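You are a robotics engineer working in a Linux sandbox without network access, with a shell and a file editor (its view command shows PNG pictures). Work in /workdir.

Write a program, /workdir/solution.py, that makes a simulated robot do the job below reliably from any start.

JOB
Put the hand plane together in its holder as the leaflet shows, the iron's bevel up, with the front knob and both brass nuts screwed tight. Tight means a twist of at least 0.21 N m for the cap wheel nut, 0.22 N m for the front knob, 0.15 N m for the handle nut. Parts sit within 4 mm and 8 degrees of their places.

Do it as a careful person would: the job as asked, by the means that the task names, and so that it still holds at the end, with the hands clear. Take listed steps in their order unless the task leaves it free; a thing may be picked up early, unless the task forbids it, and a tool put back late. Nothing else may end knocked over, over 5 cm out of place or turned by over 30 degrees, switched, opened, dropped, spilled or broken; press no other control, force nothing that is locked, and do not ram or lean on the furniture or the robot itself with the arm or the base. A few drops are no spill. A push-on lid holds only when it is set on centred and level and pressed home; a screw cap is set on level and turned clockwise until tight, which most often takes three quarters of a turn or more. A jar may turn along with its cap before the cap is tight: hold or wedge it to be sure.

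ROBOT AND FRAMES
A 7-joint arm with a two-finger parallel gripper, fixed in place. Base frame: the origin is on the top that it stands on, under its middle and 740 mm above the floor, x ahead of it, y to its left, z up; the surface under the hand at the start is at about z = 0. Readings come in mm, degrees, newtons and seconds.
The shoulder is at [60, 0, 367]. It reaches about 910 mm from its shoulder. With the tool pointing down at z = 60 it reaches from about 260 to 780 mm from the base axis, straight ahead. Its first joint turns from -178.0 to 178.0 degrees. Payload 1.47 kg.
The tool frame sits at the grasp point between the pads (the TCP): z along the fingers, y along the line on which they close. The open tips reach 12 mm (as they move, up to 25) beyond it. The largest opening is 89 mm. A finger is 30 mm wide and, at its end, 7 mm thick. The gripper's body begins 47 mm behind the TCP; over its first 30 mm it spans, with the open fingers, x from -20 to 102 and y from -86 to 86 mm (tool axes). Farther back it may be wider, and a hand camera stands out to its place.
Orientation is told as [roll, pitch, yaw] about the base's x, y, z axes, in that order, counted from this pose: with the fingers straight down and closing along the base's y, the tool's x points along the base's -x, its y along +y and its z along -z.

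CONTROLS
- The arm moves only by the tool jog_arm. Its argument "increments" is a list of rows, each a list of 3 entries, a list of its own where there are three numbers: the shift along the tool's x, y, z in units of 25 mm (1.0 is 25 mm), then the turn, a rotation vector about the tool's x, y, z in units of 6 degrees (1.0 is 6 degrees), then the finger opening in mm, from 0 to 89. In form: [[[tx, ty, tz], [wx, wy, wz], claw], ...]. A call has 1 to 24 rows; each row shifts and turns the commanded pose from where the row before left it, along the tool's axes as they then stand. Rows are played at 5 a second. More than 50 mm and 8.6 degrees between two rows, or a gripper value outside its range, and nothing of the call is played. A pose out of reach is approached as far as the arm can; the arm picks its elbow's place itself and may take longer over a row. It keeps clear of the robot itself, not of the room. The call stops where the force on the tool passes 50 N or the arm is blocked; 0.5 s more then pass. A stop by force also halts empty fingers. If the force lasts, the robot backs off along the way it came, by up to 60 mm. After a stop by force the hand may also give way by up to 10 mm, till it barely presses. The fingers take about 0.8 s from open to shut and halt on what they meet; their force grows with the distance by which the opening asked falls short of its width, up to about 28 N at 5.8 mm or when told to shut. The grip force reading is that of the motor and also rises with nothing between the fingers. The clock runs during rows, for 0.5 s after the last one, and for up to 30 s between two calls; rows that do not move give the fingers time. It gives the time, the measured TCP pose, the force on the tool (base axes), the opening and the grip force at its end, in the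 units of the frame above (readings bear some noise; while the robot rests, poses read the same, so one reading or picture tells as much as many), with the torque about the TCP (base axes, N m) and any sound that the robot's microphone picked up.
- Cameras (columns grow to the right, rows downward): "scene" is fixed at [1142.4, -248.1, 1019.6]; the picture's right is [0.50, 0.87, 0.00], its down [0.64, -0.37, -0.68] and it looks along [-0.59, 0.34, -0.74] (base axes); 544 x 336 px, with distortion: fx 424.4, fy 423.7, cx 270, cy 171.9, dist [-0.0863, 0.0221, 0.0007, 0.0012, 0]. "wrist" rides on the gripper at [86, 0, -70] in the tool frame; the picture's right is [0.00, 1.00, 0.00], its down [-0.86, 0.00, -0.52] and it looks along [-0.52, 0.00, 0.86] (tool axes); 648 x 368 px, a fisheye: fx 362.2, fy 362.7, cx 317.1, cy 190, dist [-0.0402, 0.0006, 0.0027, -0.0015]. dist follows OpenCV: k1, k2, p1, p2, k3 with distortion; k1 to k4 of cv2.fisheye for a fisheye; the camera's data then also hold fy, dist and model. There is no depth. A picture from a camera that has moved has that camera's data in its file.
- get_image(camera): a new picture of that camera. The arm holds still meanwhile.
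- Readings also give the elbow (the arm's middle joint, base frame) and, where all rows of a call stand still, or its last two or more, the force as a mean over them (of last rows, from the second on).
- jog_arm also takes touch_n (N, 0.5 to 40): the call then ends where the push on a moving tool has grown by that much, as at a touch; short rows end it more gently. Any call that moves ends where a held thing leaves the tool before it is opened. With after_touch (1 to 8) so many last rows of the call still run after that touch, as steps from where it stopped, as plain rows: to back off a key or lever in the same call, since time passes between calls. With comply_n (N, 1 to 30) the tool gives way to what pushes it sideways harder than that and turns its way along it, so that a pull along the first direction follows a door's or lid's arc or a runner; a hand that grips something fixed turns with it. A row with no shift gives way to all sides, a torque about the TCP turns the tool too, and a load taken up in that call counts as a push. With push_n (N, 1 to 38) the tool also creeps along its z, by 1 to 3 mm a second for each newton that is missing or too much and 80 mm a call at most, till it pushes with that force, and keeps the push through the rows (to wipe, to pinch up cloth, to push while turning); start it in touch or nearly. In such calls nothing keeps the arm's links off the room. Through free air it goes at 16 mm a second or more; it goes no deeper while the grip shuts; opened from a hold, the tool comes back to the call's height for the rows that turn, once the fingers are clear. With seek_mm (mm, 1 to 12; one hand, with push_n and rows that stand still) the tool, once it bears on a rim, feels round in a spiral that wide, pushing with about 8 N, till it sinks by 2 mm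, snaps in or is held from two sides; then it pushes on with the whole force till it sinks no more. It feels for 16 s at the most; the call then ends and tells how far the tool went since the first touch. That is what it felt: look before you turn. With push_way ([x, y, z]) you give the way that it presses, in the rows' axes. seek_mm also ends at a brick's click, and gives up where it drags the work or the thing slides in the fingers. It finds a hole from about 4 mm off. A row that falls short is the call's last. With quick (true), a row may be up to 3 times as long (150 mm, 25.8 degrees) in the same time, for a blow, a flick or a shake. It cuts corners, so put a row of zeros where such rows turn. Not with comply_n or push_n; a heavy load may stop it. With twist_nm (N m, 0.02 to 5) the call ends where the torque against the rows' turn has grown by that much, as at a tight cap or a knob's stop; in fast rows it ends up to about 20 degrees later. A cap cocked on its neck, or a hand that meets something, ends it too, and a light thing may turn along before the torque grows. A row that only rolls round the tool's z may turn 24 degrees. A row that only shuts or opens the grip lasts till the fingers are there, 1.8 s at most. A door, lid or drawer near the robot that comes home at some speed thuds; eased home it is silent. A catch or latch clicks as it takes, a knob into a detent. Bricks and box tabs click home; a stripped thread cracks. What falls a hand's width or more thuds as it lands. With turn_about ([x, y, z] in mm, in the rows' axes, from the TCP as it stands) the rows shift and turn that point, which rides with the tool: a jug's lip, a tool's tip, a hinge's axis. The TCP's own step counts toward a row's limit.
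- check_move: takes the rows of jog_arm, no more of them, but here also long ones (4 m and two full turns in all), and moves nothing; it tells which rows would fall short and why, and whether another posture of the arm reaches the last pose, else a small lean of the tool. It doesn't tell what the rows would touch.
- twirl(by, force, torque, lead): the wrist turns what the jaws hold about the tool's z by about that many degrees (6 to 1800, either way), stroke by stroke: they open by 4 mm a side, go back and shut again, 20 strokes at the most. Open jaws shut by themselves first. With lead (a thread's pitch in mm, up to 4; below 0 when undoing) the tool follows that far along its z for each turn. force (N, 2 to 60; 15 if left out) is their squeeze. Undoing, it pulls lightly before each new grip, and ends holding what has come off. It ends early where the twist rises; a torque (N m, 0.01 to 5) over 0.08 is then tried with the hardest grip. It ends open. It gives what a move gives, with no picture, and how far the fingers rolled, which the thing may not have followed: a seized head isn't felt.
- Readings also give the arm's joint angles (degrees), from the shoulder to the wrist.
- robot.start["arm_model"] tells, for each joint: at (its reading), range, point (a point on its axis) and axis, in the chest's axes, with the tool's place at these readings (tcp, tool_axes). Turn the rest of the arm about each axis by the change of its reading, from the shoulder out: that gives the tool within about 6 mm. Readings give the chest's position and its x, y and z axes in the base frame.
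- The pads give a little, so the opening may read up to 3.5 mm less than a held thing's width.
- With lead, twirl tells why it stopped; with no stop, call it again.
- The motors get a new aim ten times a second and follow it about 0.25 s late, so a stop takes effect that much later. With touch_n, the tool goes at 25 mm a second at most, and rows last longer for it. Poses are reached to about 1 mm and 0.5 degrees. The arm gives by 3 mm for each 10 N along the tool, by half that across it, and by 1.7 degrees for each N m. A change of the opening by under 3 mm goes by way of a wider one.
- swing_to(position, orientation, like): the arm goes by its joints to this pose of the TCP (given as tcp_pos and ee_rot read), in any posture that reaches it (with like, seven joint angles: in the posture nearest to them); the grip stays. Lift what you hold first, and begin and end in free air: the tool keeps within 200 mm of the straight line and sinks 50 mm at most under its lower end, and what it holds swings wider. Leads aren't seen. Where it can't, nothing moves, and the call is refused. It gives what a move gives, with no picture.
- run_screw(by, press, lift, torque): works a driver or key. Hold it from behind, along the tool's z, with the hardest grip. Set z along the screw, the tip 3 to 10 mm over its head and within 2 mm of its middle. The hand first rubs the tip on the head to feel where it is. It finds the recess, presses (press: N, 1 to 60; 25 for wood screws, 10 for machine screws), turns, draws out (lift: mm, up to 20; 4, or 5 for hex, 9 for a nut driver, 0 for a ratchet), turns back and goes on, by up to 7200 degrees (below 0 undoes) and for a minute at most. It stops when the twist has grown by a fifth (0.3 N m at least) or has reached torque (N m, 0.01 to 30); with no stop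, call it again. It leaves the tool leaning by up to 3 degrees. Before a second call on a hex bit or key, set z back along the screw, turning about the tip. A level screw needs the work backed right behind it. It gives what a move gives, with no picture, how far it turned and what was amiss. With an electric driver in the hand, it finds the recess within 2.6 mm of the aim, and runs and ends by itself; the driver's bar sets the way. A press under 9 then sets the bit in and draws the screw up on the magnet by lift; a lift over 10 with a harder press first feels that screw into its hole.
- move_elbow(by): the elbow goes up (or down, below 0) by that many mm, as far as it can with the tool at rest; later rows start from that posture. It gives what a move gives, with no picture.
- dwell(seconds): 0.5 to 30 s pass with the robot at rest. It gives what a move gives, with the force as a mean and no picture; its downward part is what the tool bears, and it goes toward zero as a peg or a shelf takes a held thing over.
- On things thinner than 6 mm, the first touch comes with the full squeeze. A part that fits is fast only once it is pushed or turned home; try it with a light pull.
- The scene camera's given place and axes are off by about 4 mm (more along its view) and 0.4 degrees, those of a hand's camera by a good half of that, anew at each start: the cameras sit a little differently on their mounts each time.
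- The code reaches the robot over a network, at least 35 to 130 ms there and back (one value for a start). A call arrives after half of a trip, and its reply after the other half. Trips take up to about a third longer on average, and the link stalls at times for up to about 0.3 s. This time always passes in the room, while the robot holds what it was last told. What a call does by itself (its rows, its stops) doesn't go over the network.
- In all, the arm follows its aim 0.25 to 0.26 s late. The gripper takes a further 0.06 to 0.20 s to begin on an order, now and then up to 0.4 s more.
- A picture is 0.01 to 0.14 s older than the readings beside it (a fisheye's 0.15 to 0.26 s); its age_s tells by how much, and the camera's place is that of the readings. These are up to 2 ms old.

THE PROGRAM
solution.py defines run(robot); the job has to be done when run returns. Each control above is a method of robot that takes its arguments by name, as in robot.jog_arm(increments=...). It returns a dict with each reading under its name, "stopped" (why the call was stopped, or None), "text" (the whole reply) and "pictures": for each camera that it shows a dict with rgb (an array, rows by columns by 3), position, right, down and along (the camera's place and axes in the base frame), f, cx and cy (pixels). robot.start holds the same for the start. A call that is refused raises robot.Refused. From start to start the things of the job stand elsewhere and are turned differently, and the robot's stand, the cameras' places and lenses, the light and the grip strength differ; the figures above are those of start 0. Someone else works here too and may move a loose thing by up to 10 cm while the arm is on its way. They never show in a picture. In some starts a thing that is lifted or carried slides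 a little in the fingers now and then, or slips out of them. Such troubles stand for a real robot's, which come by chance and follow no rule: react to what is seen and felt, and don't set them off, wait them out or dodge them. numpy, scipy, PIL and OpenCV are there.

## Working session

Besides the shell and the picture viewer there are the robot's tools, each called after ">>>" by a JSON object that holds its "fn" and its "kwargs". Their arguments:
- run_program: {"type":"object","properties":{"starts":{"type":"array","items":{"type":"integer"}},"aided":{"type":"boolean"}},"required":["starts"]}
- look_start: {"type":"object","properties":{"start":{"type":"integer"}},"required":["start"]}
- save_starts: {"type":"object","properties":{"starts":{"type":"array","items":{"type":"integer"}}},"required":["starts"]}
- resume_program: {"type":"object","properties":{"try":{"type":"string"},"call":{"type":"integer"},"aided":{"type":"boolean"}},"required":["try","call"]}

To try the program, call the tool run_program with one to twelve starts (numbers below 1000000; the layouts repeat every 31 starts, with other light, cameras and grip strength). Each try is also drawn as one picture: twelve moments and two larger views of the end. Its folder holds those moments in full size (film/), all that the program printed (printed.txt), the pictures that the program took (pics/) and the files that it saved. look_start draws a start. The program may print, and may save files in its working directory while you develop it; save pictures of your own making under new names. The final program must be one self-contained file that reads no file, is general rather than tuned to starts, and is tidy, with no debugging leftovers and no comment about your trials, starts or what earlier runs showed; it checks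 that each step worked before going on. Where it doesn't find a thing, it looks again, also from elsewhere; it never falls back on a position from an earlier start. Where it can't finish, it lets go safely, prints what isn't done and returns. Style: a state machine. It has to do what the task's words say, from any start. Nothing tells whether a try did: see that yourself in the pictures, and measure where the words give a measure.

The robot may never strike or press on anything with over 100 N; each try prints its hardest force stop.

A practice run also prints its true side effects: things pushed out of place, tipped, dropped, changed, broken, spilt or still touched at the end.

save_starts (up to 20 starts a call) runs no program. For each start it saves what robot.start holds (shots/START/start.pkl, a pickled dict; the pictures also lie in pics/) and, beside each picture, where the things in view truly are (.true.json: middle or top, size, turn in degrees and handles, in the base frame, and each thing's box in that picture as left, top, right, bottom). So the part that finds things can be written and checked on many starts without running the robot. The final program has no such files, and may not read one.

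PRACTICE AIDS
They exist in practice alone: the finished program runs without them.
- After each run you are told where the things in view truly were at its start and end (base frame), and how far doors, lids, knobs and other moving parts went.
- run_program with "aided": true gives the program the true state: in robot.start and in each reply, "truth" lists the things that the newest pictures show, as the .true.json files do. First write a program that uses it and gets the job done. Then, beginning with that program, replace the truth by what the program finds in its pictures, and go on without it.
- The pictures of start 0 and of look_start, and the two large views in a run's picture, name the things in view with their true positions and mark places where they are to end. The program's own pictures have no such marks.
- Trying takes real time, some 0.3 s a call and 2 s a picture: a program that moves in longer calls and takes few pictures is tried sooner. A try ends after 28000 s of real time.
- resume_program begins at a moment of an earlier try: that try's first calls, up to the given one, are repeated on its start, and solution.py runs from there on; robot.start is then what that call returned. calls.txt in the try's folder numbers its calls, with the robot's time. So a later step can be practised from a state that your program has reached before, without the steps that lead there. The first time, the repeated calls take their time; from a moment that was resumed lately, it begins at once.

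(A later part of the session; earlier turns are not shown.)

```bash
cd /workdir/dev; cat m4*.py m5*.py
```

```text
# ---------------------------------------------------------------- planning

class Chain:
    """The arm's kinematics, from the model that the robot gives."""

    def __init__(self, start):
        model = start["arm_model"]
        chest = np.array(start["chest position"])
        self.at, self.range = np.array(model["at"]), np.array(model["range"])
        self.points, self.axes = np.array(model["point"]) + chest, np.array(model["axis"])
        self.axes /= norm(self.axes)[:, None]
        self.tool = frame(np.array(model["tcp"]) + chest)
        self.tool[:3, :3] = Rotation.from_matrix(np.array(model["tool_axes"]).T).as_matrix()

    def forward(self, q):
        """The tool's pose, and a point on each joint's axis with its direction."""
        turn, shift, points, axes = np.eye(3), np.zeros(3), [], []
        for point, axis, angle in zip(self.points, self.axes, np.radians(q - self.at)):
            points.append(turn @ point + shift)
            axes.append(turn @ axis)
            turn = turn @ cv2.Rodrigues(axis * angle)[0]
            shift = points[-1] - turn @ point
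        pose = frame(shift)
        pose[:3, :3] = turn
        return pose @ self.tool, np.array(points), np.array(axes)

    def solve(self, tool, seed=None):
        """Joint angles with the elbow up and some room to each limit, or None."""
        if norm(apply(tool, (0, 0, -247)) - SHOULDER) > 722:
            return None
        if seed is None:
            wrist = apply(tool, (0, 0, -247)) - SHOULDER
            way = np.degrees(np.arctan2(wrist[1], wrist[0]))
            far = norm(wrist[:2])
            q = np.array([way, np.interp(far, [200, 700], [0, 65]), 0, np.interp(far, [200, 700], [160, 55]),
                          0, 35, wrap(way - split_turn(tool)[1] - 180)])
        else:
            q = np.array(seed, float)
        for _ in range(40):
            pose, points, axes = self.forward(q)
            turn = cv2.Rodrigues(tool[:3, :3] @ pose[:3, :3].T)[0].ravel()
            error = np.r_[tool[:3, 3] - pose[:3, 3], 200 * turn]
            if norm(error) < 0.5:
                break
            jacobian = np.vstack([np.cross(axes, pose[:3, 3] - points).T, 200 * axes.T])
            gain = jacobian.T @ np.linalg.inv(jacobian @ jacobian.T + 30 * np.eye(6))
            relax = -0.3 * np.radians(q) * [0, 0, 1, 0, 0.1, 0, 0] * min(1.0, norm(error) / 20)
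            step = np.degrees(gain @ error + relax - gain @ (jacobian @ relax))
            q = q + step * min(1.0, 20 / np.abs(step).max())
        else:
            return None
        if seed is None:
            q[6] = wrap(q[6])
        roomy = np.all((q > self.range[:, 0] + 9) & (q < self.range[:, 1] - 9))
        return q if roomy and q[3] > 36 else None

    def forearm(self, q):
        """Points along the links from the elbow to the flange."""
        points = self.forward(q)[1]
        return np.vstack([np.linspace(points[3], points[4], 6), np.linspace(points[4], points[6], 4)])


PALM = np.vstack([box_points((-27, -53, -80), (27, 53, -42), 10), box_points((-37, -53, -150), (37, 53, -80)),
                  box_points((-57, -21, -115), (-35, 21, -75), 10), box_points((75, -14, -100), (108, 14, -61), 10),
                  np.linspace((38, 0, -124), (80, 0, -90), 7)])


@functools.cache
def hand_points(opening):
    tip, side = tip_reach(opening), opening / 2
    knuckle = np.array([0, np.interp(opening, [10, 89], [57, 88]), np.interp(opening, [10, 60, 89], [-38, -52, -68])])
    finger = np.vstack([box_points((-15, side, tip - 15), (15, side + 7, tip), 6),
                        box_points((-15, side, tip - 48), (15, side + 13, tip - 15), 8),
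                        *(np.linspace((x, side + 13, tip - 38), knuckle + (x, 0, 0), 6) for x in (-8, 8)),
                        np.linspace(knuckle, (0, 50, -88), 4)])
    return np.vstack([finger, finger * [1, -1, 1], PALM])


class World:
    """What is known of the bench, and the free room that it leaves."""

    def __init__(self, chain):
        self.chain = chain
        self.holder = self.plane = self.leaflet = self.rest = None
        self.loose = {}
        self.fitted = []

    def height_of(self, part, point):
        """The height of what a part near this point lies on."""
        resting = part is IRON and (self.rest is None or norm((point - self.rest[:3, 3])[:2]) < 45)
        return REST_HEIGHT if resting else 0.0

    def stands(self, part, pose):
        """Whether a part at this pose stands the right way up on the mat or on its rest."""
        return tilt_of(pose) < 6 and abs(pose[2, 3] - self.height_of(part, pose[:3, 3])) < 3

    def room_distance(self, points):
        """The distance of each point from the robot's stand, the walls and the leaflet."""
        found = [box_distance(points, (-135, -130, 60), (135, 210, 100)),
                 post_distance(points, (0, 0), 112, 70), post_distance(points, SHOULDER[:2], 66, 420),
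                 post_distance(points, (-100, 165), 45, 2000)]
        if self.holder is not None:
            local = apply(inv(self.holder), points)
            found += [BACK_WALL - local[:, 1], SIDE_WALLS - np.abs(local[:, 0])]
        if self.leaflet is not None:
            local = apply(inv(self.leaflet), points)
            lean = np.radians(LEAFLET_LEAN)
            found.append(np.maximum(
                box_distance(local, (-LEAFLET_WIDTH / 2, 0, 0), (LEAFLET_WIDTH / 2, LEAFLET_DEPTH, LEAFLET_HEIGHT)),
                local[:, 2] * np.sin(lean) - local[:, 1] * np.cos(lean)))
        return np.min(found, axis=0)

    def clearance(self, points, without=None):
        """The least distance of the points from anything but the bench top and one part."""
        least = self.room_distance(points).min()
        points = points[points[:, 2] < 200]
        if len(points) == 0:
            return least
        found = [part.distance(pose, points) for part, pose in self.loose.items() if part is not without]
        if self.rest is not None:
            found.append(IRON_REST.distance(self.rest, points))
        if self.plane is not None:
            found.append(PLANE.distance(self.plane, points))
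            found += [part.distance(self.plane @ part.seat, points) for part in self.fitted]
        return min([least] + [d.min() for d in found])

    def free(self, tool, q, cloud, margin, without=None):
        points = apply(tool, cloud)
        links = self.chain.forearm(q)
        return (points[:, 2].min() > min(margin, 0.0) - 0.5 and self.clearance(points, without) > margin
                and self.clearance(links) > 58 and links[:, 2].min() > 100)

    def posture(self, tool, cloud, margin, without=None):
        """The joint angles at a pose if the arm reaches it and stands free there, else None."""
        if self.clearance(apply(tool, cloud), without) <= margin:
            return None
        q = self.chain.solve(tool)
        return q if q is not None and self.free(tool, q, cloud, margin, without) else None

    def route(self, start, q, goal, cloud):
        """The poses of a free way from `start` to `goal`, or None."""
        q_goal = self.chain.solve(goal)
        if q_goal is None:
            return None
        a, b = start[:3, 3], goal[:3, 3]
        turn = wrap(split_turn(goal)[1] - split_turn(start)[1])
        expected = (q_goal[0] + q_goal[2] - q[0] - q[2]) - (q_goal[6] - q[6])
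        turn += 360 * round((expected - turn) / 360)
        ends = [self.clearance(apply(pose, cloud)) for pose in (start, goal)]
        between = (a[:2] + b[:2]) / 2 - SHOULDER[:2]
        detours = [[], [SHOULDER[:2] + between / max(norm(between), 1) * 420]]
        if self.holder is not None:
            xa, xb = (apply(inv(self.holder), p)[0] for p in (a, b))
            detours += [[apply(self.holder, (x, y, 0))[:2] for x in xs]
                        for y in (-40, -180) for xs in ([xa], [xb], [xa, xb], [0])]
        below = max(pose[2, 3] - apply(pose, cloud)[:, 2].min() for pose in (start, goal))
        tries = [[a, b]]
        for height in (below + 75, below + 160, below + 220, below + 300):
            z = max(height, min(a[2], b[2]))
            tries += [[a, np.r_[a[:2], max(z, a[2])], *(np.r_[xy, z] for xy in via), np.r_[b[:2], max(z, b[2])], b]
                      for via in detours]
        for corners in tries:
            poses = interpolate(start, goal, corners, turn)
            if self.follows(poses, q, cloud, (a, b), ends):
                return poses
        return None

    def follows(self, poses, q, cloud, ends, end_clearances):
        """Whether the arm gets through these poses; the margin shrinks towards tight ends."""
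        margins = [min([20.0] + [0.7 * c - 1 + 0.15 * norm(pose[:3, 3] - p)
                                 for p, c in zip(ends, end_clearances)]) for pose in poses]
        if any(self.clearance(apply(pose, cloud)) <= m for pose, m in zip(poses, margins)):
            return False
        misses = 0
        for i, (pose, margin) in enumerate(zip(poses, margins)):
            solved = self.chain.solve(pose, q)
            if solved is None and misses == i and i < 4:
                misses += 1
                continue
            if solved is None or not self.free(pose, solved, cloud, margin):
                return False
            q = solved
        return True


def interpolate(start, goal, corners, turn, step=22.0, step_turn=4.0):
    """Poses along the corners; the hand turns on all legs but an upright first and last one."""
    (lean_a, yaw), (lean_b, _) = split_turn(start), split_turn(goal)
    legs = list(zip(corners, corners[1:]))
    shares = np.array([norm((b - a)[:2]) + 1e-3 * (len(legs) == 1 or 0 < i < len(legs) - 1)
                       for i, (a, b) in enumerate(legs)])
    done = np.r_[0, np.cumsum(shares)] / shares.sum()
    swing = abs(turn) + norm(lean_b - lean_a)
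    poses = []
    for (a, b), s0, s1 in zip(legs, done, done[1:]):
        n = int(np.ceil(max(norm(b - a) / step, swing * (s1 - s0) / step_turn) / 2)) * 2
        for u in np.arange(1, n + 1) / max(n, 1):
            s = s0 + (s1 - s0) * u
            poses.append(tool_pose(a + (b - a) * u, yaw + turn * s, lean_a + (lean_b - lean_a) * s))
    return poses or [goal]


def hover_over(tool, distance):
    """The pose from which the hand comes in to a grasp."""
    return tool @ frame((0, 0, -distance))


def can_pick(world, part, pose, grasp, margin=3):
    """Whether the hand gets to a grasp, with the fingers open, and away again."""
    tool, cloud = pose @ grasp.tool, hand_points(grasp.opening)
    return (world.clearance(apply(tool, hand_points(grasp.width)), part) > margin - 1
            and all(world.posture(hover_over(tool, h), cloud, margin + h / 15, part) is not None for h in (0, 15, 35, 70))
            and all(part.distance(pose, apply(hover_over(tool, h), cloud)).min() > 2 for h in range(0, 60, 10)))


RELEASE_TURNS = np.array([frame(pitch=lean, roll=roll) @ DOWN
                          for lean in range(-70, 71, 5) for roll in (0, -10, 10, -20, 20, -30, 30)])


@functools.cache
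def hand_corners(width, opening):
    points = np.vstack([hand_points(width), hand_points(opening)])
    return points[ConvexHull(points).vertices]


def releases(part, held, grasp):
    """The costs and the tool's poses for letting go of a held part over the mat at the origin.

    The cheapest leave the part upright, with the least way to fall and the least lean of the hand.
    """
    turns = np.concatenate([[moved_to(inv(held), 0)], RELEASE_TURNS])
    ups = turns[:, 2, :3].T
    part_low = (apply(held, part.corners) @ ups).min(0)
    height = np.maximum(-part_low, 1 - (hand_corners(grasp.width, grasp.opening) @ ups).min(0))
    tilt, lean = (np.degrees(np.arccos(np.clip(c, -1, 1))) for c in (held[:3, 2] @ ups, -ups[2]))
    turns[:, :3, 3] = -turns[:, :3, :3] @ apply(held, part.middle)
    turns[:, 2, 3] = height
    return tilt / 4 + np.clip(tilt - 5, 0, 8) / 2 + (height + part_low) / 3 + lean / 30 + np.maximum(lean - 70, 0), turns


def pad_contact(part, grasp):
    """How surely the pads meet the part face to face, from 0 to 1."""
    points = apply(inv(grasp.tool), part.skin)
    depth = tip_reach(grasp.width) - points[:, 2]
    inset = np.min([depth, 34 - depth, 15 - np.abs(points[:, 0])], 0)
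    between = (np.abs(points[:, 0]) < 15) & (depth > 0) & (depth < 48)
    faces = []
    for side in (-1, 1):
        out = np.where(between, side * points[:, 1], -np.inf)
        if abs(out.max() - grasp.width / 2) > 2:
            return 0.0
        faces.append(np.flatnonzero(out > out.max() - 0.6))
        faces[-1] = faces[-1][np.argsort(-inset[faces[-1]])[:40]]
    askew = norm(points[faces[0], None, ::2] - points[faces[1], ::2]).min()
    return min(1.0, *(inset[face[0]] / 6 for face in faces)) * (askew < 2 + 0.33 * grasp.width)


def fetches(part, pose):
    """Grasps that bring a part to a better place or stand it up, the most promising first."""
    found = []
    for pinch in part.pinches:
        for axis in pinch.directions(pose):
            slope = np.degrees(np.arcsin(np.clip(axis[2], -1, 1)))
            base = frame(apply(pose, pinch.centre), np.degrees(np.arctan2(-axis[0], axis[1])), roll=slope)
            for lean, side, roll, (depth, play) in itertools.product(
                    range(-70, 71, 10) if abs(slope) < 50 else (), (0, 180), (0, -9, 9, -18, 18),
                    ((9, 15), (5, 15), (7, 8), (3, 8))):
                tips = base @ frame(pitch=lean) @ frame(yaw=side, roll=roll) @ frame((0, 0, -depth))
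                grasp = Grasp(tips, pinch.width, play=play)
                lowest = apply(grasp.tool, hand_corners(grasp.width, grasp.opening))[:, 2].min()
                grasp.tool = inv(pose) @ raised(grasp.tool, max(0, 1 - lowest))
                if (contact := pad_contact(part, grasp)) > 0.4:
                    grasp.cost = (pinch.cost + abs(lean) / 20 + abs(roll) / 4 + abs(slope) / 10 + (15 - play) / 5
                                  + 4 * (1 - contact) + releases(part, inv(grasp.tool), grasp)[0].min())
                    found.append(grasp)
    return sorted(found, key=lambda grasp: grasp.cost)
# ---------------------------------------------------------------- moving

class Arm:
    """The arm and its hand; `aim` is the pose that it was last told to take."""

    def __init__(self, robot):
        self.robot, self.now, self.mount = robot, robot.start, NOMINAL_MOUNT
        self.aim, self.claw, self.control = self.tool, 89.0, None

    @property
    def tool(self):
        return frame(self.now["tcp_pos"], *self.now["ee_rot"][::-1]) @ DOWN

    @property
    def joints(self):
        """The joint angles; of the two sets that give the arm its shape, the one with the third near zero."""
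        q = np.array(self.now["joint angles"], float)
        return q if abs(q[2]) < 90 else np.r_[wrap(q[0] + 180), -q[1], wrap(q[2] + 180), q[3:]]

    @property
    def width(self):
        return self.now["gripper_width"]

    def call(self, control, **arguments):
        """Runs a control after which the arm holds the pose that it has reached."""
        self.now = getattr(self.robot, control)(**arguments)
        self.aim, self.control = self.tool, control
        return self.now["stopped"]

    def play(self, poses, still=0, **options):
        """Goes through the poses, with a pause at each sharp corner. Returns why it stopped, or None."""
        steps, last, before = [], self.aim, np.zeros(3)
        for pose in poses:
            shift = pose[:3, 3] - last[:3, 3]
            if min(norm(shift), norm(before)) > 12 and shift @ before < 0.7 * norm(shift) * norm(before):
                steps.append(np.zeros(6))
            steps.append(untwist(inv(last) @ pose))
            last, before = pose, shift
        rows = [[(s[:3] / 25).tolist(), (s[3:] / 6).tolist(), float(self.claw)] for s in steps + [np.zeros(6)] * still]
        for first in range(0, len(rows), 24):
            if self.call("jog_arm", increments=rows[first:first + 24], **options):
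                return self.now["stopped"]
        self.aim = last
        return None

    def line(self, goal, step=25.0, still=0, **options):
        """Goes straight to a pose in rows no longer than `step`."""
        shift, turn = goal[:3, 3] - self.aim[:3, 3], untwist(inv(self.aim) @ goal)[3:]
        n = int(max(1, np.ceil(norm(shift) / step), np.ceil(norm(turn) / 6)))
        poses = [moved_to(self.aim @ twist(np.r_[0, 0, 0, turn * u]), self.aim[:3, 3] + shift * u)
                 for u in np.arange(1, n + 1) / n]
        return self.play(poses, still, **options)

    def settle(self, goal, within=(0.4, 0.4, 0.8), tries=6):
        """Corrects the aim by the readings until the tool is that near to a pose."""
        for _ in range(tries):
            error = untwist(inv(self.tool) @ goal)
            if np.all(np.abs(error[:3]) <= within) and norm(error[3:]) < 0.3:
                break
            self.aim = moved_to(self.tool, self.tool[:3, 3] + 0.2 * (goal[:3, 3] - self.tool[:3, 3]))
            self.line(goal, still=1)
        self.aim = goal

    def close_in(self, poses):
        """Goes through the poses, and corrects the aim by the mean error of the readings at them."""
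        for count, pose in enumerate(poses, 1):
            if self.line(pose, 10, still=int(count == 1), touch_n=15):
                return
            self.aim = pose @ twist(untwist(inv(pose) @ self.tool) / count)

    def grip(self, opening, still=1):
        self.claw = opening
        self.play([], still)

    def look(self):
        picture = self.robot.get_image(camera="wrist")["pictures"]["wrist"]
        return View(picture, self.tool, self.mount, self.width)


def camera_pose(target, yaw, elevation, distance):
    """The tool's pose at which the wrist camera looks down at a point from that angle and distance."""
    tool = frame(yaw=yaw, pitch=elevation - 58.85) @ DOWN
    camera = tool @ NOMINAL_MOUNT
    return moved_to(tool, np.asarray(target) - camera[:3, 2] * distance - camera[:3, 3])
```

```bash
cd /workdir/dev; cat m6*.py
```

```text
# ---------------------------------------------------------------- the job

SETBACKS_PER_PART, PICKS_PER_PART = 10, 12
SEARCH_OFFSETS = np.vstack([np.zeros((1, 3)), ring((0, 0, 0), 0.9, n=6)[[0, 3, 1, 4, 2, 5]], ring((0, 0, 0), 1.8, n=8)])
SWEEPS = ((0, -90, (400, 450)), (-60, -200, (330, 400)), (60, 20, (330, 400)))


def bearing(point):
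    return np.degrees(np.arctan2(point[1], point[0] - SHOULDER[0]))


class Job:
    """The state machine. Each state is a method that returns the next state, or raises Trouble."""

    def __init__(self, robot):
        self.robot, self.arm, self.world = robot, Arm(robot), World(Chain(robot.start))
        self.views, self.record, self.failed, self.setbacks, self.picks = [], [], [], 0, 0
        self.grasp = self.hold = None
        self.stood = True

    @property
    def part(self):
        return PARTS[len(self.world.fitted)]

    @property
    def seat(self):
        return self.world.plane @ self.part.seat

    @property
    def held(self):
        """The held part's pose in the tool's frame, or None."""
        return self.hold and self.hold.pose

    def run(self, state):
        while state:
            try:
                state = state()
            except (Trouble, self.robot.Refused) as trouble:
                print(f"{self.part.name}: {trouble}")
                self.setbacks += 1
                if self.setbacks <= SETBACKS_PER_PART:
                    state = self.recover
                else:
                    state = None if state == self.give_up else self.give_up
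        left = [part.name for part in PARTS if part not in self.world.fitted]
        print("Not fitted: " + ", ".join(left) if left else "The plane is assembled.")

    # -- ways and views

    def cloud(self):
        """Points on the hand and on what it holds, in the tool's frame."""
        points = hand_points(round(self.arm.width))
        return points if self.held is None else np.vstack([points, apply(self.held, self.part.cloud)])

    def unwind(self):
        """Takes the arm back to its usual posture, high over the bench."""
        arm, way = self.arm, bearing(apply(self.world.holder, (0, -150, 0)))
        high = tool_pose(apply(frame((SHOULDER[0], 0, 0), way), (400, 0, 400)), way + 90)
        arm.aim = arm.tool
        if arm.line(raised(arm.tool, max(300 - arm.tool[2, 3], 0))) or arm.line(moved_to(arm.tool, high[:3, 3]), still=2):
            raise Trouble(f"the arm was stopped on its way ({arm.now['stopped']})")
        arm.call("swing_to", position=high[:3, 3].tolist(), orientation=[0.0, 0.0, float(wrap(way + 90))],
                 like=self.world.chain.solve(high).tolist())
        note("unwound", arm.now["joint angles"], arm.now["stopped"])

    def travel(self, goal, opening=None):
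        """Goes to a pose by a free way. Returns False if there is none."""
        arm, world = self.arm, self.world
        if arm.control in (None, "jog_arm") and world.clearance(apply(arm.tool, self.cloud())) > 10:
            if abs(arm.joints[4]) > 100 and world.holder is not None:
                self.unwind()
            elif abs(np.prod(np.sin(np.radians(arm.joints[1:3])))) > 0.2:
                arm.call("move_elbow", by=200)
        cloud = self.cloud() if opening is None else np.vstack([self.cloud(), hand_points(opening)])
        way = world.route(arm.tool, arm.joints, goal, cloud)
        if way is None:
            return False
        arm.aim, arm.claw = arm.tool, arm.claw if opening is None else opening
        if arm.play(way[1::2] or way, still=2):
            raise Trouble(f"the arm was stopped on its way ({arm.now['stopped']})")
        if norm(untwist(inv(goal) @ arm.tool)) > 8:
            raise Trouble("the arm did not get where it was sent")
        return True

    def look_at(self, target, yaws, elevations, distances):
        """A picture of a point from the first of these places that the arm gets to, in a list."""
        for distance, elevation, yaw in itertools.product(distances, elevations, yaws):
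            pose = camera_pose(target, yaw, elevation, distance)
            if self.world.posture(pose, hand_points(89), 20) is not None and self.travel(pose, 89):
                return [self.arm.look()]
        return []

    def look_down(self, target, distances, turn=0):
        return self.look_at(target, bearing(target) + turn + np.array([0, 40, -40, 90, -90]), (75, 60, 90, 50), distances)

    def sweep(self, turn, y, distances):
        """Pictures along the whole bench."""
        targets = [apply(self.world.holder, (x, y, 0)) for x in (-290, 0, 290)]
        targets.sort(key=lambda t: norm(t - self.arm.tool[:3, 3]))
        return [view for target in targets for view in self.look_down(target, distances, turn)]

    def picture_plane(self):
        """New pictures from the places of the last record of the plane, each linked to its earlier one."""
        views = []
        for before in sorted(self.record, key=lambda v: norm((v.tool - self.arm.tool)[:3, 3])):
            if self.travel(before.tool, 89):
                self.arm.settle(before.tool, 1.0, 2)
                views.append(self.arm.look())
                views[-1].before = before
        return views

    def take_stock(self, views, least):
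        """Notes where loose parts stand in these views. Returns those that were seen."""
        world, found = self.world, {}
        wanted = [part for part in PARTS if part not in world.fitted]
        seen = sorted((s for view in views for s in sightings(view, world, wanted)), key=lambda s: -s[0])
        for score, part, pose in seen:
            if (part not in found and score > (least if part is self.part else max(least, 0.7 * (part in world.loose)))
                    and all(norm((pose - other)[:2, 3]) > 22 for other in found.values())):
                found[part] = pose
        note("stock", *["%s %.2f%s" % (p.name, k, "" if p in found and found[p] is q else "-") for k, p, q in seen if k > 0.5][:14])
        world.loose.update(found)
        if IRON in found and world.rest is None:
            world.rest = raised(found[IRON], -REST_HEIGHT)
        return found

    # -- finding things

    def find_holder(self):
        arm, world = self.arm, self.world
        here = arm.tool[:3, 3]
        arm.line(moved_to(arm.tool, (*here[:2], max(here[2], 350))), 45)
        views = [View(self.robot.get_image(camera="scene")["pictures"]["scene"])]
        for turn in (np.clip(bearing(here), -15, 30), -35, 50):
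            self.travel(tool_pose(apply(frame((SHOULDER[0], 0, 0), turn), (330, 0, 380)), turn))
            views.append(arm.look())
            holder, score = match_plan(views, 12, HOLDER_PLAN, (450, 50), 420, range(0, 180, 3))
            note("holder", score)
            if score > 0.75:
                break
        else:
            raise Trouble("the holder is not to be seen")
        holder = match_plan(views, 12, HOLDER_PLAN, holder[:2, 3], 24, heading(holder) + np.arange(-4, 4.1), 2.0)[0]
        if apply(inv(holder), (0, 0, 0))[1] > 0:
            holder = holder @ frame(yaw=180)
        world.holder = world.plane = holder
        world.leaflet, score = match_plan(views, 0, LEAFLET_PLAN, apply(holder, (-30, 110, 0)), 160,
                                          heading(holder) + np.arange(-14, 15, 2))
        note("leaflet", score, untwist(inv(holder) @ world.leaflet))
        self.views = views[1:]
        return self.survey

    def survey(self):
        """Looks over the whole bench, from other sides too while a part is missing."""
        views, self.views = self.views, []
        for sweep in SWEEPS:
            views += self.sweep(*sweep)
            if len(self.take_stock(views, 0.6)) == len(PARTS):
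                break
        return self.calibrate

    def calibrate(self):
        """Measures the holder's place and the camera's seat on the hand, and makes a first record of the plane."""
        arm, world, views, record = self.arm, self.world, [], []
        for x, turn, elevations, distances in ((-125, 90, (60, 70), (190, 230)), (-125, 0, (65, 75), (190, 230)),
                                               (125, 0, (75, 65), (260, 290)), (125, 90, (60, 70), (260, 290)),
                                               (125, 180, (65, 75), (260, 290)), (-125, 180, (75, 65), (190, 230))):
            yaws = heading(world.holder) + turn + np.array([0, 25, -25])
            views += self.look_at(apply(world.holder, (x, 0, 14)), yaws, elevations, distances)
        for turn, elevations in ((135, (55, 65)), (90, (80, 70)), (45, (55, 65))):
            yaws = heading(world.holder) + turn + np.array([0, 15, -15, 30, -30])
            record += self.look_at(apply(world.holder, (0, 0, 30)), yaws, elevations, (320, 360))
        holder, mount = world.holder, arm.mount
        for reach in (10, 4, 2):
            holder, mount, count = calibrate(views + record, holder, mount, reach)
        note("calibrated", len(views), len(record), count, untwist(inv(NOMINAL_MOUNT) @ mount), holder[:2, 3], heading(holder))
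        if count < 10:
            raise Trouble("the holder's screws are not to be seen")
        world.holder, arm.mount, self.record = holder, mount, record
        note("studs", stud_contrast(views, holder), stud_contrast(views, holder @ frame(yaw=180)))
        world.plane = max((holder, holder @ frame(yaw=180)), key=lambda plane: stud_contrast(views, plane))
        return self.approach

    def search(self):
        """Looks for the part round the place where it was last, then on the plane, then all over the bench."""
        world, tried = self.world, []
        last = world.loose.pop(self.part, self.arm.tool)[:3, 3] * (1, 1, 0)
        near_plane = PLANE.distance(world.plane, last[None])[0] < 60
        looks = [lambda: self.look_down(last, (330, 380, 430)), self.picture_plane][::-1 if near_plane else 1]
        for look in looks + [functools.partial(self.sweep, *sweep) for sweep in SWEEPS]:
            views = look()
            for spot in sorted(clues(views, world, self.part), key=lambda s: norm(s - last)):
                if all(norm(spot - other) > 35 for other in tried):
                    tried.append(spot)
                    if self.examine(spot, [view for view in views if view.before]):
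                        return self.inspect if self.in_seat(world.loose[self.part]) else self.approach
        world.loose.clear()
        self.take_stock(views, 0.6)
        raise Trouble("it is not to be seen")

    def examine(self, spot, plane_views):
        """Looks at a spot from all round. Returns whether the part is there, and notes how it lies."""
        world, part, views = self.world, self.part, []
        note("examine", spot)
        if PLANE.distance(world.plane, spot[None])[0] < part.size / 2 + 15:
            views = list(plane_views) or self.picture_plane()
        for turn in (-100, 20, 140):
            views += self.look_at(spot, bearing(spot) + turn + np.array([0, 30, -30, 60, -60, 100, -100]),
                                  (58, 68, 48, 38), part.size + np.array([190, 250]))
        score, pose = find_pose(views, world, part, spot)
        note("found", score, *[v.index for v in views])
        if score < 0.5:
            return False
        note(*[show(view, part, pose) for view in views][:0])
        if world.stands(part, pose):
            pose = frame((*pose[:2, 3], world.height_of(part, pose[:3, 3])), heading(pose))
        world.loose[part] = pose
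        return True

    def in_seat(self, pose):
        part = self.part
        return norm(apply(pose, part.middle) - apply(self.seat, part.middle)) < 2.5 and angle_between(part, pose, self.seat) < 6

    # -- taking a part

    def choose_grasp(self, pose):
        """The grasps that the hand gets to, the best first. Fetches like those that failed are left out."""
        world, part, yaw = self.world, self.part, split_turn(self.arm.tool)[1]
        if world.stands(part, pose):
            fitting = sorted(part.grasps, key=lambda g: g.cost + abs(wrap(split_turn(pose @ g.tool)[1] - yaw)) / 400)
            yield from (grasp for grasp in fitting if can_pick(world, part, pose, grasp))
        others = [grasp for grasp in fetches(part, pose)
                  if all(norm(untwist(inv(tool) @ pose @ grasp.tool)) > 18 for tool in self.failed)]
        for margin in (3, 1):
            yield from (grasp for grasp in others if can_pick(world, part, pose, grasp, margin))

    def approach(self):
        """Goes over the part and sees how it stands."""
        arm, world, part = self.arm, self.world, self.part
        if part not in world.loose:
            return self.search
        self.picks += 1
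        if self.picks > 2 * PICKS_PER_PART:
            return self.give_up
        pose = world.loose[part]
        for grasp in itertools.islice(self.choose_grasp(pose), 8):
            if any(self.travel(hover_over(pose @ grasp.tool, h), grasp.opening) for h in (100, 70)):
                break
        else:
            raise Trouble("the hand does not get to it")
        self.grasp, self.stood = grasp, world.stands(part, pose)
        note("grasp", grasp in part.grasps, "w", grasp.width, "lean", tilt_of(pose @ grasp.tool @ DOWN), "cost", grasp.cost, "stood", self.stood)
        if not self.stood:
            return self.pick
        if part not in self.take_stock([view := arm.look()], 0.5):
            return self.search
        self.locate(view, moved_to(pose, world.loose[part][:3, 3]) if part.round else world.loose[part])
        change = inv(pose) @ world.loose[part]
        return self.approach if norm(change[:2, 3]) > 12 or abs(heading(change)) > 12 else self.pick

    def locate(self, view, pose):
        """Refines the part's place and heading on a close picture."""
        part, level = self.part, frame(pose[:3, 3])
        lying = inv(level) @ pose
        pieces, marks = ([apply(lying, points) for points in group] for group in (part.pieces, part.marks))
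        spread = bench_spread(part) if self.stood else (0.5, 0.5, 0, 0, 0, 1)
        away = np.cross(view.pose[:3, 0], Z)
        starts = [frame(away / norm(away) * shift) @ level for shift in ((0, -3, 3, -6, 6) if self.stood else (0,))]
        fits = [fit_edges([view], pieces, marks, start, spread, (3, 2, 2), on_mat=self.stood) for start in starts]
        level, share = max(fits, key=lambda fit: fit[1])
        note("located", level[:2, 3], heading(level @ lying), share)
        show(view, part, level @ lying)
        if share < (0.35 if self.stood else 0.2):
            raise Trouble("it does not lie where it was seen")
        self.world.loose[part] = level @ lying

    def pick(self):
        arm, world, part, grasp = self.arm, self.world, self.part, self.grasp
        arm.line(hover_over(world.loose[part] @ grasp.tool, 45), still=2)
        self.locate(arm.look(), world.loose[part])
        tool = world.loose[part] @ grasp.tool
        self.failed.append(tool)
        if arm.line(hover_over(tool, 2), 8, touch_n=4) and norm((arm.tool - tool)[:3, 3]) > 5:
            raise Trouble("the fingers met something on the way to it")
        if not arm.now["stopped"]:
            arm.line(tool, still=1)
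            arm.settle(tool, (0.6, 1.0, 0.5))
        arm.grip(0, 2)
        note("gripped", arm.width, arm.now["grip_force"], arm.now["contact_force"], untwist(inv(tool) @ arm.tool))
        if arm.width < 1.5 or abs(arm.width - grasp.width) > (3 if grasp in part.grasps else 7):
            raise Trouble("the fingers did not close on it")
        self.hold = Hold(arm.look(), part, twist(untwist(inv(arm.tool) @ tool) * (1, 0, 1, 0, 1, 0)) @ inv(grasp.tool))
        del world.loose[part]
        self.lift()
        self.failed.clear()
        note("lifted", arm.width, arm.now["contact_force"])
        return self.carry if grasp in part.grasps else self.put_down

    def lift(self):
        """Raises the hand, straight up if it can, until it and what it holds are clear."""
        arm, world = self.arm, self.world
        for _ in range(6):
            points = apply(arm.tool, self.cloud())
            if world.clearance(points) > 12 and points[:, 2].min() > 40:
                return
            ways = [raised(arm.tool, 45), raised(hover_over(arm.tool, 30), 20), hover_over(arm.tool, 45)]
            least = min(world.clearance(points) - 1, 5)
            goal = next((w for w in ways if world.posture(w, self.cloud(), least) is not None), ways[0])
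            arm.aim = arm.tool
            if arm.line(goal, 5, touch_n=12):
                raise Trouble(f"the hand was stopped in lifting ({arm.now['stopped']})")

    def check_hold(self):
        """Sees how the part lies in the fingers now. Returns how sure that is, about 1 at best."""
        if self.arm.width < 1.5:
            raise Trouble("it has slipped out of the fingers")
        view = self.arm.look()
        match = self.hold.follow(view)
        note("hold", self.hold.tipped, self.hold.slid, "match", match, "width", self.arm.width, "gap", self.gap())
        show(view, self.part, view.tool @ self.hold.pose)
        return match

    def release_poses(self):
        """The tool's poses for setting the held part on open mat, where it can be taken afresh."""
        world, part, here = self.world, self.part, self.arm.tool
        costs, turns = releases(part, self.held, self.grasp)
        spots = apply(world.holder, [(x, y, 0) for x in range(-330, 331, 30) for y in range(-360, -109, 25)])
        spots = spots[np.abs(norm(spots[:, :2] - SHOULDER[:2]) - 480) < 140]
        room = np.array([world.clearance(spot[None] + 10 * Z) for spot in spots]) - part.size / 2
        order = norm(spots - here[:3, 3]) / 4 + np.abs(norm(spots[:, :2] - SHOULDER[:2]) - 480) / 3 - np.minimum(room, 80)
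        spots = [spots[i] for i in np.argsort(order) if room[i] > 30][:40]
        for turn in turns[np.argsort(costs)[[0, 2, 6, 15, 40]]]:
            for spot, swing in itertools.product(spots, (0, 30, -30, 60, -60, 90, -90, 135, -135, 180)):
                tool = frame(spot, split_turn(here)[1] - split_turn(turn)[1] + swing) @ turn
                pose = frame((*(tool @ self.held)[:2, 3], 0), heading(tool @ self.held))
                if (world.posture(raised(tool, 3), hand_points(self.grasp.opening), 8) is not None
                        and (tilt_of(tool @ self.held) > 20
                             or any(can_pick(world, part, pose, g) for g in part.grasps[:None if part.round else 1]))):
                    yield tool

    def put_down(self):
        """Sets the part down as nearly upright as the hand can."""
        arm, world, part = self.arm, self.world, self.part
        self.check_hold()
        for tool in itertools.islice(self.release_poses(), 30):
            if self.travel(raised(tool, 30)):
                break
        else:
            raise Trouble("there is no room to set it down")
        if not arm.line(raised(tool, 6), 5, touch_n=4):
            arm.line(raised(tool, -4), 2, touch_n=3)
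        pose = arm.tool @ self.held
        note("put down", untwist(inv(tool) @ arm.tool), "tilt", tilt_of(pose), "low", apply(pose, part.corners)[:, 2].min())
        for opening in (min(arm.width + 4, 89), self.grasp.opening):
            arm.grip(opening, 2)
        self.hold = None
        arm.line(hover_over(arm.tool, 40), 8)
        self.lift()
        world.loose[part] = frame((*pose[:2, 3], 0), heading(pose))
        return self.approach if self.stood and tilt_of(pose) < 15 else self.search

    # -- fitting a part

    def seat_tool(self, gap, offset=(0, 0, 0)):
        """The tool's pose with the held part that far over its seat."""
        seat = frame(offset) @ raised(self.seat, gap)
        if self.part.round:
            seat = frame(seat[:3, 3], heading(self.world.holder) + 90 - split_turn(inv(self.held))[1])
        return seat @ inv(self.held)

    def gap(self):
        """How far the held part's nose is over its seat."""
        return (apply(self.arm.tool @ self.held, self.part.nose) - apply(self.seat, self.part.nose))[2]

    def carry(self):
        hover = self.seat_tool(self.part.rims[0] + 14)
        while self.world.clearance(apply(hover, self.cloud())) < 10 and hover[2, 3] < 400:
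            hover = raised(hover, 5)
        if not self.travel(hover):
            raise Trouble("there is no way to its seat")
        return self.insert

    def lower(self, offset):
        """Lowers the held part slowly past each rim. Returns whether it got to its seat or thread."""
        arm, part = self.arm, self.part
        end = THREAD_LENGTH * part.round
        for rim in part.rims:
            for _ in range(3):
                if self.gap() < rim + 2.5 or not arm.line(self.seat_tool(rim + 1.5, offset), 4, touch_n=12):
                    break
            arm.line(self.seat_tool(rim - 4, offset), 0.5, touch_n=15)
            note("rim", rim, (apply(inv(self.world.plane) @ arm.tool @ self.held, part.nose) - apply(part.seat, part.nose)), arm.now["contact_force"])
            self.check_hold()
            if self.gap() > max(rim - 2, end + 1.2):
                return False
        if self.gap() > end + 1:
            arm.line(self.seat_tool(end, offset), 1.5, touch_n=10)
            note("end", (apply(inv(self.world.plane) @ arm.tool @ self.held, part.nose) - apply(part.seat, part.nose)), arm.now["contact_force"])
            self.check_hold()
        return self.gap() < end + 2.5

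    def insert(self):
        """Puts the part into its seat; where it catches, lifts it and tries a little aside."""
        arm, part = self.arm, self.part
        if self.check_hold() < 0.55 or abs(arm.width - self.grasp.width) > 4:
            raise Trouble("it has shifted in the fingers")
        for offset in SEARCH_OFFSETS:
            arm.close_in([self.seat_tool(part.rims[0] + height, offset) for height in (9, 7, 5, 3.5, 2)])
            if self.lower(offset):
                return self.tighten if part.round else self.release
            arm.line(raised(arm.aim, part.rims[0] + 6 - self.gap()), 5)
            self.check_hold()
            if abs(self.hold.tipped) > 9 or abs(self.hold.slid) > 2:
                raise Trouble("it has shifted in the fingers")
        raise Trouble("it does not go into its seat")

    def tighten(self):
        """Screws the part down until the twist rises, then a little harder."""
        arm, part, turned = self.arm, self.part, 0.0
        self.hold, seated = None, (self.seat @ part.grasps[0].tool)[:3, 3]
        while turned < 360 * (THREAD_LENGTH / THREAD_PITCH + 2):
            stopped = arm.call("twirl", by=1800 if turned else 200, force=15, torque=1.2 * part.torque, lead=THREAD_PITCH)
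            turned += arm.now["fingers rolled"]
            arm.claw = arm.width
            left = max(THREAD_LENGTH - turned / 360 * THREAD_PITCH, 0)
            arm.settle(tool_pose(seated + left * Z, split_turn(arm.tool)[1]))
            if stopped and "twist" in stopped:
                arm.call("twirl", by=40, force=15, torque=1.5 * part.torque, lead=THREAD_PITCH)
                note("turned", turned)
                return self.release
        raise Trouble("it does not get tight")

    def release(self):
        arm = self.arm
        arm.grip(max(self.grasp.width + 10, arm.width), 2)
        self.hold, self.world.loose[self.part] = None, self.seat
        arm.line(raised(arm.tool, 50), 12)
        return self.inspect

    def inspect(self):
        """Sees that the part is in its seat, and keeps the pictures as the new record of the plane."""
        world, part, views = self.world, self.part, self.picture_plane()
        pose, share = fit_edges(views, part.pieces, part.marks, self.seat, (2, 2, 2, 2, 2, 0 if part.round else 2),
                                (4, 3, 2), on_mat=False)
        note("seated", untwist(inv(self.seat) @ pose), share, len(views))
        note(*[show(view, part, pose) for view in views][:0])
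        for view in views:
            self.record[self.record.index(view.before)], view.before = view, None
        world.fitted.append(part)
        del world.loose[part]
        self.setbacks = self.picks = 0
        return self.approach if len(world.fitted) < len(PARTS) else None

    # -- when a step has failed

    def recover(self):
        """Gets clear, sets down what is still held, and looks for the part again."""
        arm = self.arm
        arm.aim = arm.tool
        arm.play([], 2)
        if self.hold is None or arm.width < 1.5:
            self.hold = None
            arm.grip(min(max(arm.width + 10, arm.claw), 89), 2)
        self.lift()
        if self.setbacks % 3 == 0 and self.record:
            self.unwind()
        if self.hold:
            return self.put_down
        return self.search if self.record else self.find_holder

    def give_up(self):
        """Sets down what is held, lets go and gets clear."""
        arm = self.arm
        if self.hold and arm.width > 1.5:
            try:
                self.put_down()
            except Trouble:
                arm.line(moved_to(arm.tool, arm.tool[:3, 3] * (1, 1, 0)), 5, touch_n=3)
        self.hold = None
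        arm.grip(min(arm.width + 15, 89), 2)
        self.lift()


def run(robot):
    job = Job(robot)
    job.run(job.find_holder)
```

```bash
cd /workdir/dev; cat m9*.py build.py lib.py t12.py dig.sh rep.sh ed.py
```

```text
# ================================================================ DEV ONLY
import pickle, io, base64, traceback, time, zlib
np.set_printoptions(suppress=True, precision=2, linewidth=200)
DBG = dict(calls=0, t=0, views=[], shows=[], truth={}, snaps={}, state='', dropped={}, exams=[])
_print = print
LOG = open('log.txt', 'w')
def print(*a, **k): _print(*a, file=LOG, flush=True)
def note(*a):
    if not a: return
    print('  ', *[('%.2f' % x if isinstance(x, (float, np.floating)) else x) for x in a])
def show(view, part, pose):
    DBG['shows'].append((getattr(view, 'index', -1), part.name, pose, DBG['state']))
def brief(o):
    skip = ('joint angles', 'elbow', 'chest', 'contact_force', 'grip_force', 'joints allow')
    return ' | '.join(l for l in o['text'].split('\n') if not l.startswith(skip))[:600]
class Spy:
    def __init__(s, r): s.r = r; s.start = r.start; s.Refused = r.Refused
    def __getattr__(s, n):
        def f(**k):
            DBG['calls'] += 1
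            if n == 'twirl' and FAST:
                k['by'] = 100 if k['by'] > 100 else 6
                o = s.r.twirl(**k); o['stopped'] = 'twist (skipped)'; return o
            o = getattr(s.r, n)(**k)
            DBG['t'] = o.get('t', DBG['t'])
            for t in o.get('truth') or []: DBG['truth'][t['name']] = t
            if n in ('twirl',) or 'push_n' in k or 'twist_nm' in k or 'sound' in o['text'] or 'hear' in o['text']: print('    #%d %s %s' % (DBG['calls'], n, {a: b for a, b in k.items() if a != 'increments'}), brief(o))
            elif o.get('stopped'): print('    #%d stopped' % DBG['calls'], o['stopped'][:50 if 'as was asked' in o['stopped'] else 300])
            return o
        return f
_look = Arm.look
def look(self):
    v = _look(self); v.index = len(DBG['views'])
    DBG['views'].append(dict(picture=v.lens, tool=v.tool, opening=v.opening, state=DBG['state'], call=DBG['calls'], truth=dict(DBG['truth'])))
    if DBG['truth'] and DBG.get('part') and not DBG['state'].startswith(('find_h','surv','calib')):
        t = DBG['truth'].get(DBG['part'])
        j = DBG.get('job')
        if t and j is not None and j.held is not None:
            P = v.tool @ j.held; c = apply(P, j.part.middle)
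            print('      truth-held', np.round(np.array(t['centre']) - c, 1), 'yaw %.0f tilt %s/%.0f' % (wrap(t['yaw'] - heading(P)), t['tilt'], tilt_of(P)))
        elif t and t != DBG.get('said'): print('      truth', t['name'], t['centre'], t['yaw'], t['tilt'], t['foot_top_z']); DBG['said'] = t
    return v
Arm.look = look
_OBJ = {p.name: p for p in PARTS}
for p in PARTS:
    for i, g in enumerate(p.grasps): _OBJ['%s/%d' % (p.name, i)] = g
_OBJ.update(Hold=Hold, Grasp=Grasp)
_IDS = {id(o): k for k, o in _OBJ.items()}
class Pk(pickle.Pickler):
    def persistent_id(s, o): return _IDS.get(id(o))
class Un(pickle.Unpickler):
    def persistent_load(s, k): return _OBJ[k]
def dumps(x):
    b = io.BytesIO(); Pk(b).dump(x); return b.getvalue()
_find_pose = find_pose
def find_pose(views, world, part, spot):
    DBG['exams'].append(dumps(dict(views=[(v.index, v.before and v.before.index) for v in views], part=part, spot=spot, call=DBG['calls'], truth=DBG['truth'].get(part.name),
                                   world={k: v for k, v in vars(world).items() if k != 'chain'})))
    print('   exam', len(DBG['exams']) - 1)
    return _find_pose(views, world, part, spot)
def snapshot(job, state):
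    j = {k: v for k, v in vars(job).items() if k not in ('arm', 'world', 'robot', 'views', 'record') and not isinstance(v, View) and not callable(v)}
    DBG['snaps'][DBG['calls']] = dumps(dict(state=state.__name__, job=j, record=[v.index for v in job.record], dropped=DBG['dropped'], world={k: v for k, v in vars(job.world).items() if k != 'chain'}, chain=vars(job.world.chain),
                    arm=dict(aim=job.arm.aim, claw=job.arm.claw, mount=job.arm.mount, now={k: v for k, v in job.arm.now.items() if k not in ('pictures', 'truth')})))
_play = Arm.play
def play(self, poses, still=0, **o):
    # test of the recovery: let go of the part somewhere on the carry
    j = DBG.get('job')
    if DROP and DBG['state'].startswith('carry') and len(poses) > 1 and j.part.name not in DBG['dropped'] and (DROP_PARTS is None or PARTS.index(j.part) in DROP_PARTS):
        rng = np.random.default_rng(int(abs(j.world.holder[0, 3]) * 1000 + DBG['calls'] + SEED))
        k = min(len(poses) - 1, int(len(poses) * rng.uniform(*DROP)))
        DBG['dropped'][j.part.name] = 1
        _play(self, poses[:k]); self.claw = min(self.width + 12, 89)
        _play(self, poses[k:k + 1], 2); self.claw = 0; _play(self, [], 3)
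        print('   DROPPED at', k, 'of', len(poses), self.tool[:3, 3], 'plane', apply(inv(j.world.plane), self.tool[:3, 3]))
        self.now['stopped'] = 'test drop'; return 'test drop'
    return _play(self, poses, still, **o)
Arm.play = play
class Halt(BaseException): pass
def watch(job):
    def wrapped(name):
        f = getattr(Job, name)
        def g(self):
            part = self.part.name if len(self.world.fitted) < 8 else '-'
            DBG['state'] = name + ' ' + part; DBG['part'] = part
            snapshot(self, g)
            print('[%d t=%.0f v%d] %s' % (DBG['calls'], DBG['t'], len(DBG['views']), DBG['state']))
            if STOP and DBG['state'].startswith(STOP) and DBG['calls'] != DBG.get('first'): raise Halt()
            try: return f(self)
            except Trouble as e:
                if 'test drop' not in str(e):
                    print('   TROUBLE', DBG['state'], e); DBG['troubles'] = DBG.get('troubles', 0) + 1
                    if self.setbacks + 1 >= MAXT: raise Halt()
                raise
            except Exception:
                print(traceback.format_exc()[-1500:]); raise Halt()
        g.__name__ = name
        setattr(Job, name, g)
    for n in STATES:
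        if hasattr(Job, n): wrapped(n)
STATES = 'find_holder survey calibrate search approach pick carry insert tighten release regrip put_down recover give_up inspect'.split()
def run(robot):
    spy = Spy(robot)
    for t in robot.start.get('truth') or []: DBG['truth'][t['name']] = t
    try:
        if RESUME:
            d = Un(io.BytesIO(zlib.decompress(base64.b64decode(RESUME[1])))).load(); DBG['calls'] = DBG['first'] = RESUME[0]
            spy.start = d['arm']['now']; DBG['dropped'] = d.get('dropped', {})
            Chain.__init__ = lambda s, start: vars(s).update(d['chain'])
            job = Job(spy); vars(job).update(d['job']); vars(job.world).update(d['world']); vars(job.arm).update(d['arm'])
            for v in pickle.loads(base64.b64decode(RESUME[2])):
                v['picture']['rgb'] = cv2.imdecode(v['picture']['rgb'], 1)
                job.record.append(View(v['picture'], v['tool'], job.arm.mount, v['opening'])); job.record[-1].index = len(DBG['views']); DBG['views'].append(v)
            first = d['state']
            if AT: DBG['calls'] = DBG['first'] = AT; job.arm.now = robot.start if 'tcp_pos' in robot.start else robot.dwell(seconds=0.5); job.arm.aim = job.arm.tool
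        else:
            job = Job(spy); first = 'find_holder'
        DBG['part'] = job.part.name if len(job.world.fitted) < 8 else None
        watch(job)
        DBG['job'] = job
        if EXPERIMENT: EXPERIMENT(job)
        else: job.run(getattr(job, first))
    except Halt:
        pass
    except Exception:
        print(traceback.format_exc()[-1500:])
    print('END calls', DBG['calls'], 't', DBG['t'], 'pictures', len(DBG['views']), 'cpu %.0f' % time.process_time())
    j = DBG.get('job')
    print('FITTED', len(j.world.fitted), 'troubles', DBG.get('troubles', 0))
    L = open('log.txt').read().split('\n')
    _print(' ; '.join(l.strip()[:70] for l in L if 'TROUBLE' in l or 'Error' in l or l.startswith(('FITTED', 'END')))[-400:])
    for v in DBG['views']:
        v['picture'] = dict(v['picture'], rgb=cv2.imencode('.png', v['picture']['rgb'])[1])
    pickle.dump(dict(views=DBG['views'], shows=DBG['shows'], snaps=DBG['snaps'], exams=DBG['exams'], mount=j.arm.mount, plane=j.world.plane, holder=j.world.holder, leaflet=j.world.leaflet), open('dbg.pkl', 'wb'))
EXPERIMENT = None
#!/usr/bin/env python3
"""build.py [stop=STATE] [resume=RUN:CALL] [exp=file] | final"""
import sys,glob,pickle,base64,zlib,re
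A=dict(a.split('=',1) if '=' in a else (a,1) for a in sys.argv[1:])
src=''.join(open(f).read() for f in sorted(glob.glob('/workdir/dev/m[1-8]_*.py')))
if 'final' in A:
    src=re.sub(r'(?m)^ *(note|show)\(.*\n','',src)
else:
    src+=open('/workdir/dev/m9_debug.py').read()
    src+='STOP=%r\n'%A.get('stop')
    src+='FAST=%r\nMAXT=%d\n'%('fast' in A,int(A.get('maxt',99)))
    src+='DROP=%s\nDROP_PARTS=%s\nSEED=%s\n'%(A.get('drop'),'[%s]'%A['parts'] if 'parts' in A else None,A.get('seed',0))
    src+='AT=%d\n'%int(A.get('at',0))
    if 'resume' in A:
        r,c=A['resume'].split(':'); r,st=(r.split('.')+['*'])[:2]; d=pickle.load(open(glob.glob('/workdir/runs/%03d_start%s/dbg.pkl'%(int(r),st))[0],'rb'))
        import io
        class Un(pickle.Unpickler):
            def persistent_load(s,k): return type('T',(),{})
        rec=[dict(d['views'][i],truth=None) for i in Un(io.BytesIO(d['snaps'][int(c)])).load().get('record',[])]
        import cv2
        for v in rec: v['picture']=dict(v['picture'],rgb=cv2.imencode('.jpg',cv2.imdecode(v['picture']['rgb'],1),[1,97,cv2.IMWRITE_JPEG_SAMPLING_FACTOR,cv2.IMWRITE_JPEG_SAMPLING_FACTOR_444])[1])
        src+='RESUME=(%d,%r,%r)\n'%(int(c),base64.b64encode(zlib.compress(d['snaps'][int(c)])).decode(),base64.b64encode(pickle.dumps(rec)).decode())
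    else: src+='RESUME=None\n'
    if 'exp' in A: src+=open('/workdir/dev/'+A['exp']).read()
compile(src,'solution.py','exec')
open('/workdir/solution.py','w').write(src); print('built',len(src.splitlines()),'lines')
import time,sys,pickle,glob
exec(''.join(open('/workdir/dev/'+f).read() for f in ('m1_geom.py','m2_parts.py','m3_vision.py','m4_plan.py')))
from truth import *
from cam import save,sheet,bright
np.set_printoptions(suppress=True,precision=2,linewidth=200)
BODY={12:(500,300,0),13:(530,-35,-45),16:(500,400,0),18:(450,350,0)}
def world_of(s):
    T=things(s); w=World(Chain(start(s%31)))
    if 'plane body' in T: b=T['plane body']; w.holder=w.plane=frame((*b['centre'][:2],0),b['yaw'])
    else: w.holder=w.plane=frame((*BODY[s%31][:2],0),BODY[s%31][2])
    l=T.get('leaflet'); w.leaflet=(frame((*l['centre'][:2],0),l['yaw']) if l else w.holder@frame((0,200,0)))@frame((0,-96.5,0))
    for p in PARTS: t=T[p.name]; w.loose[p]=frame((*t['centre'][:2],14 if p is IRON else 0),t['yaw'])
    w.rest=raised(w.loose[IRON],-14)
    return w
def draw(view,items,crop=None,zoom=3,g=.7):
    im=bright(view.rgb,g); im=cv2.resize(im,None,fx=zoom,fy=zoom,interpolation=cv2.INTER_CUBIC); allp=[]
    for pieces,marks,pose,col in items:
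        p,n,o=outline(view,pieces,marks,pose,view.fingers())
        if len(p)==0: continue
        px=(view.project(apply(pose,p))+.5)*zoom-.5; allp.append(px)
        for q in px: cv2.circle(im,tuple(np.round(q).astype(int)),1,col,-1)
    if crop and allp:
        c=np.vstack(allp); c=((c.min(0)+c.max(0))/2).astype(int); im=np.pad(im,((crop,crop),(crop,crop),(0,0)))[c[1]+crop//2:c[1]+crop//2+crop,c[0]+crop//2:c[0]+crop//2+crop]
    return im
NAMED={p.name:p for p in PARTS}
class Run:
    def __init__(s,n):
        n,st=(str(n).split('.')+['*'])[:2]; s.dir=glob.glob('/workdir/runs/%03d_start%s'%(int(n),st))[0]; s.d=pickle.load(open(s.dir+'/dbg.pkl','rb')); s.start=int(re.search(r'start(\d+)',s.dir).group(1))
        s.mount,s.plane,s.shows=s.d['mount'],s.d['plane'],s.d['shows']
    def view(s,i,mount=None):
        v=s.d['views'][i]; return View(dict(v['picture'],rgb=cv2.imdecode(v['picture']['rgb'],1)),v['tool'],s.mount if mount is None else mount,v['opening'])
    def __len__(s): return len(s.d['views'])
import re
def label(im,t): cv2.putText(im,t,(4,16),0,.5,(255,255,0),1); return im
def grid(ims,name,n=4): sheet([ims[i:i+n] for i in range(0,len(ims),n)],name)
import io
def note(*a): print('  ',*a)
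def loads(b):
    O={p.name:p for p in PARTS}; O.update(Hold=Hold,Grasp=Grasp)
    class Un(pickle.Unpickler):
        def persistent_load(s,k):
            if '/' in k:
                n,i=k.split('/'); g=O[n].grasps; return g[min(int(i),len(g)-1)]
            return O[k]
    return Un(io.BytesIO(b)).load()
def snap(r,call): return loads(r.d['snaps'][call])
def world_at(r,d):
    w=World(Chain.__new__(Chain)); vars(w.chain).update(snap(r,min(r.d['snaps']))['chain']); vars(w).update(d['world']); return w
def exam(r,k):
    e=loads(r.d['exams'][k]); views=[]
    for i,b in e['views']:
        v=r.view(i); v.index=i; v.before=None if b is None else r.view(b); views.append(v)
    return views,world_at(r,e),e['part'],e['spot'],e['truth']
from lib import *
r=Run('23.18')
for k in (3,4,5):
    views,w,p,spot,t=exam(r,k); t0=time.time(); note=lambda *a:0
    sc,pose=find_pose(views,w,p,spot); t1=time.time(); F=fetches(p,pose); t2=time.time()
    ok=[(m,g) for m in (3,1) for g in F if can_pick(w,p,pose,g,m)]
    print(p.name,sc,len(F),len(ok),'%.1f %.1f %.1f'%(t1-t0,t2-t1,time.time()-t2))
    for m,g in ok[:3]: print('   ',m,g.opening,round(g.cost,1),pad_contact(p,g),apply(g.tool,(0,0,23)).round(1),split_turn(g.tool))
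#!/bin/bash
# dig.sh RUN.START [from-call] [n lines]: recovery digest
r=${1%.*}; s=${1#*.}; f=/workdir/runs/$(printf %03d $r)_start$s/log.txt
awk -v c=${2:-0} '/^\[/{n=substr($1,2)+0} n>=c' $f | grep -v 'stock\|^   rim\|^   end\|truth-held\|   hold \|stopped in row.*changed by\|^[a-z].*: \|hypothesis\|twirl\|lifted\|\] release\|\] recover\|\] carry\|\] pick\|\] inspect\|\] tighten\|   exam [0-9]' | cut -c1-${4:-125} | head -${3:-100}
#!/bin/bash
# rep.sh RUN : one-line-per-event digest
for d in /workdir/runs/$(printf %03d $1)_start*; do echo "== $(basename $d)"; grep -h "$2" $d/log.txt | cut -c1-${3:-130}; done
def sub(f,a,b,n=1):
    f='/workdir/dev/'+f; s=open(f).read(); assert a in s,(f,a); open(f,'w').write(s.replace(a,b) if n==0 else s.replace(a,b,n))
def between(f,a,b,new):
    """replace from the start of a up to (not incl.) b"""
    f='/workdir/dev/'+f; s=open(f).read(); i=s.index(a); j=s.index(b,i) if b else len(s); open(f,'w').write(s[:i]+new+s[j:])
```

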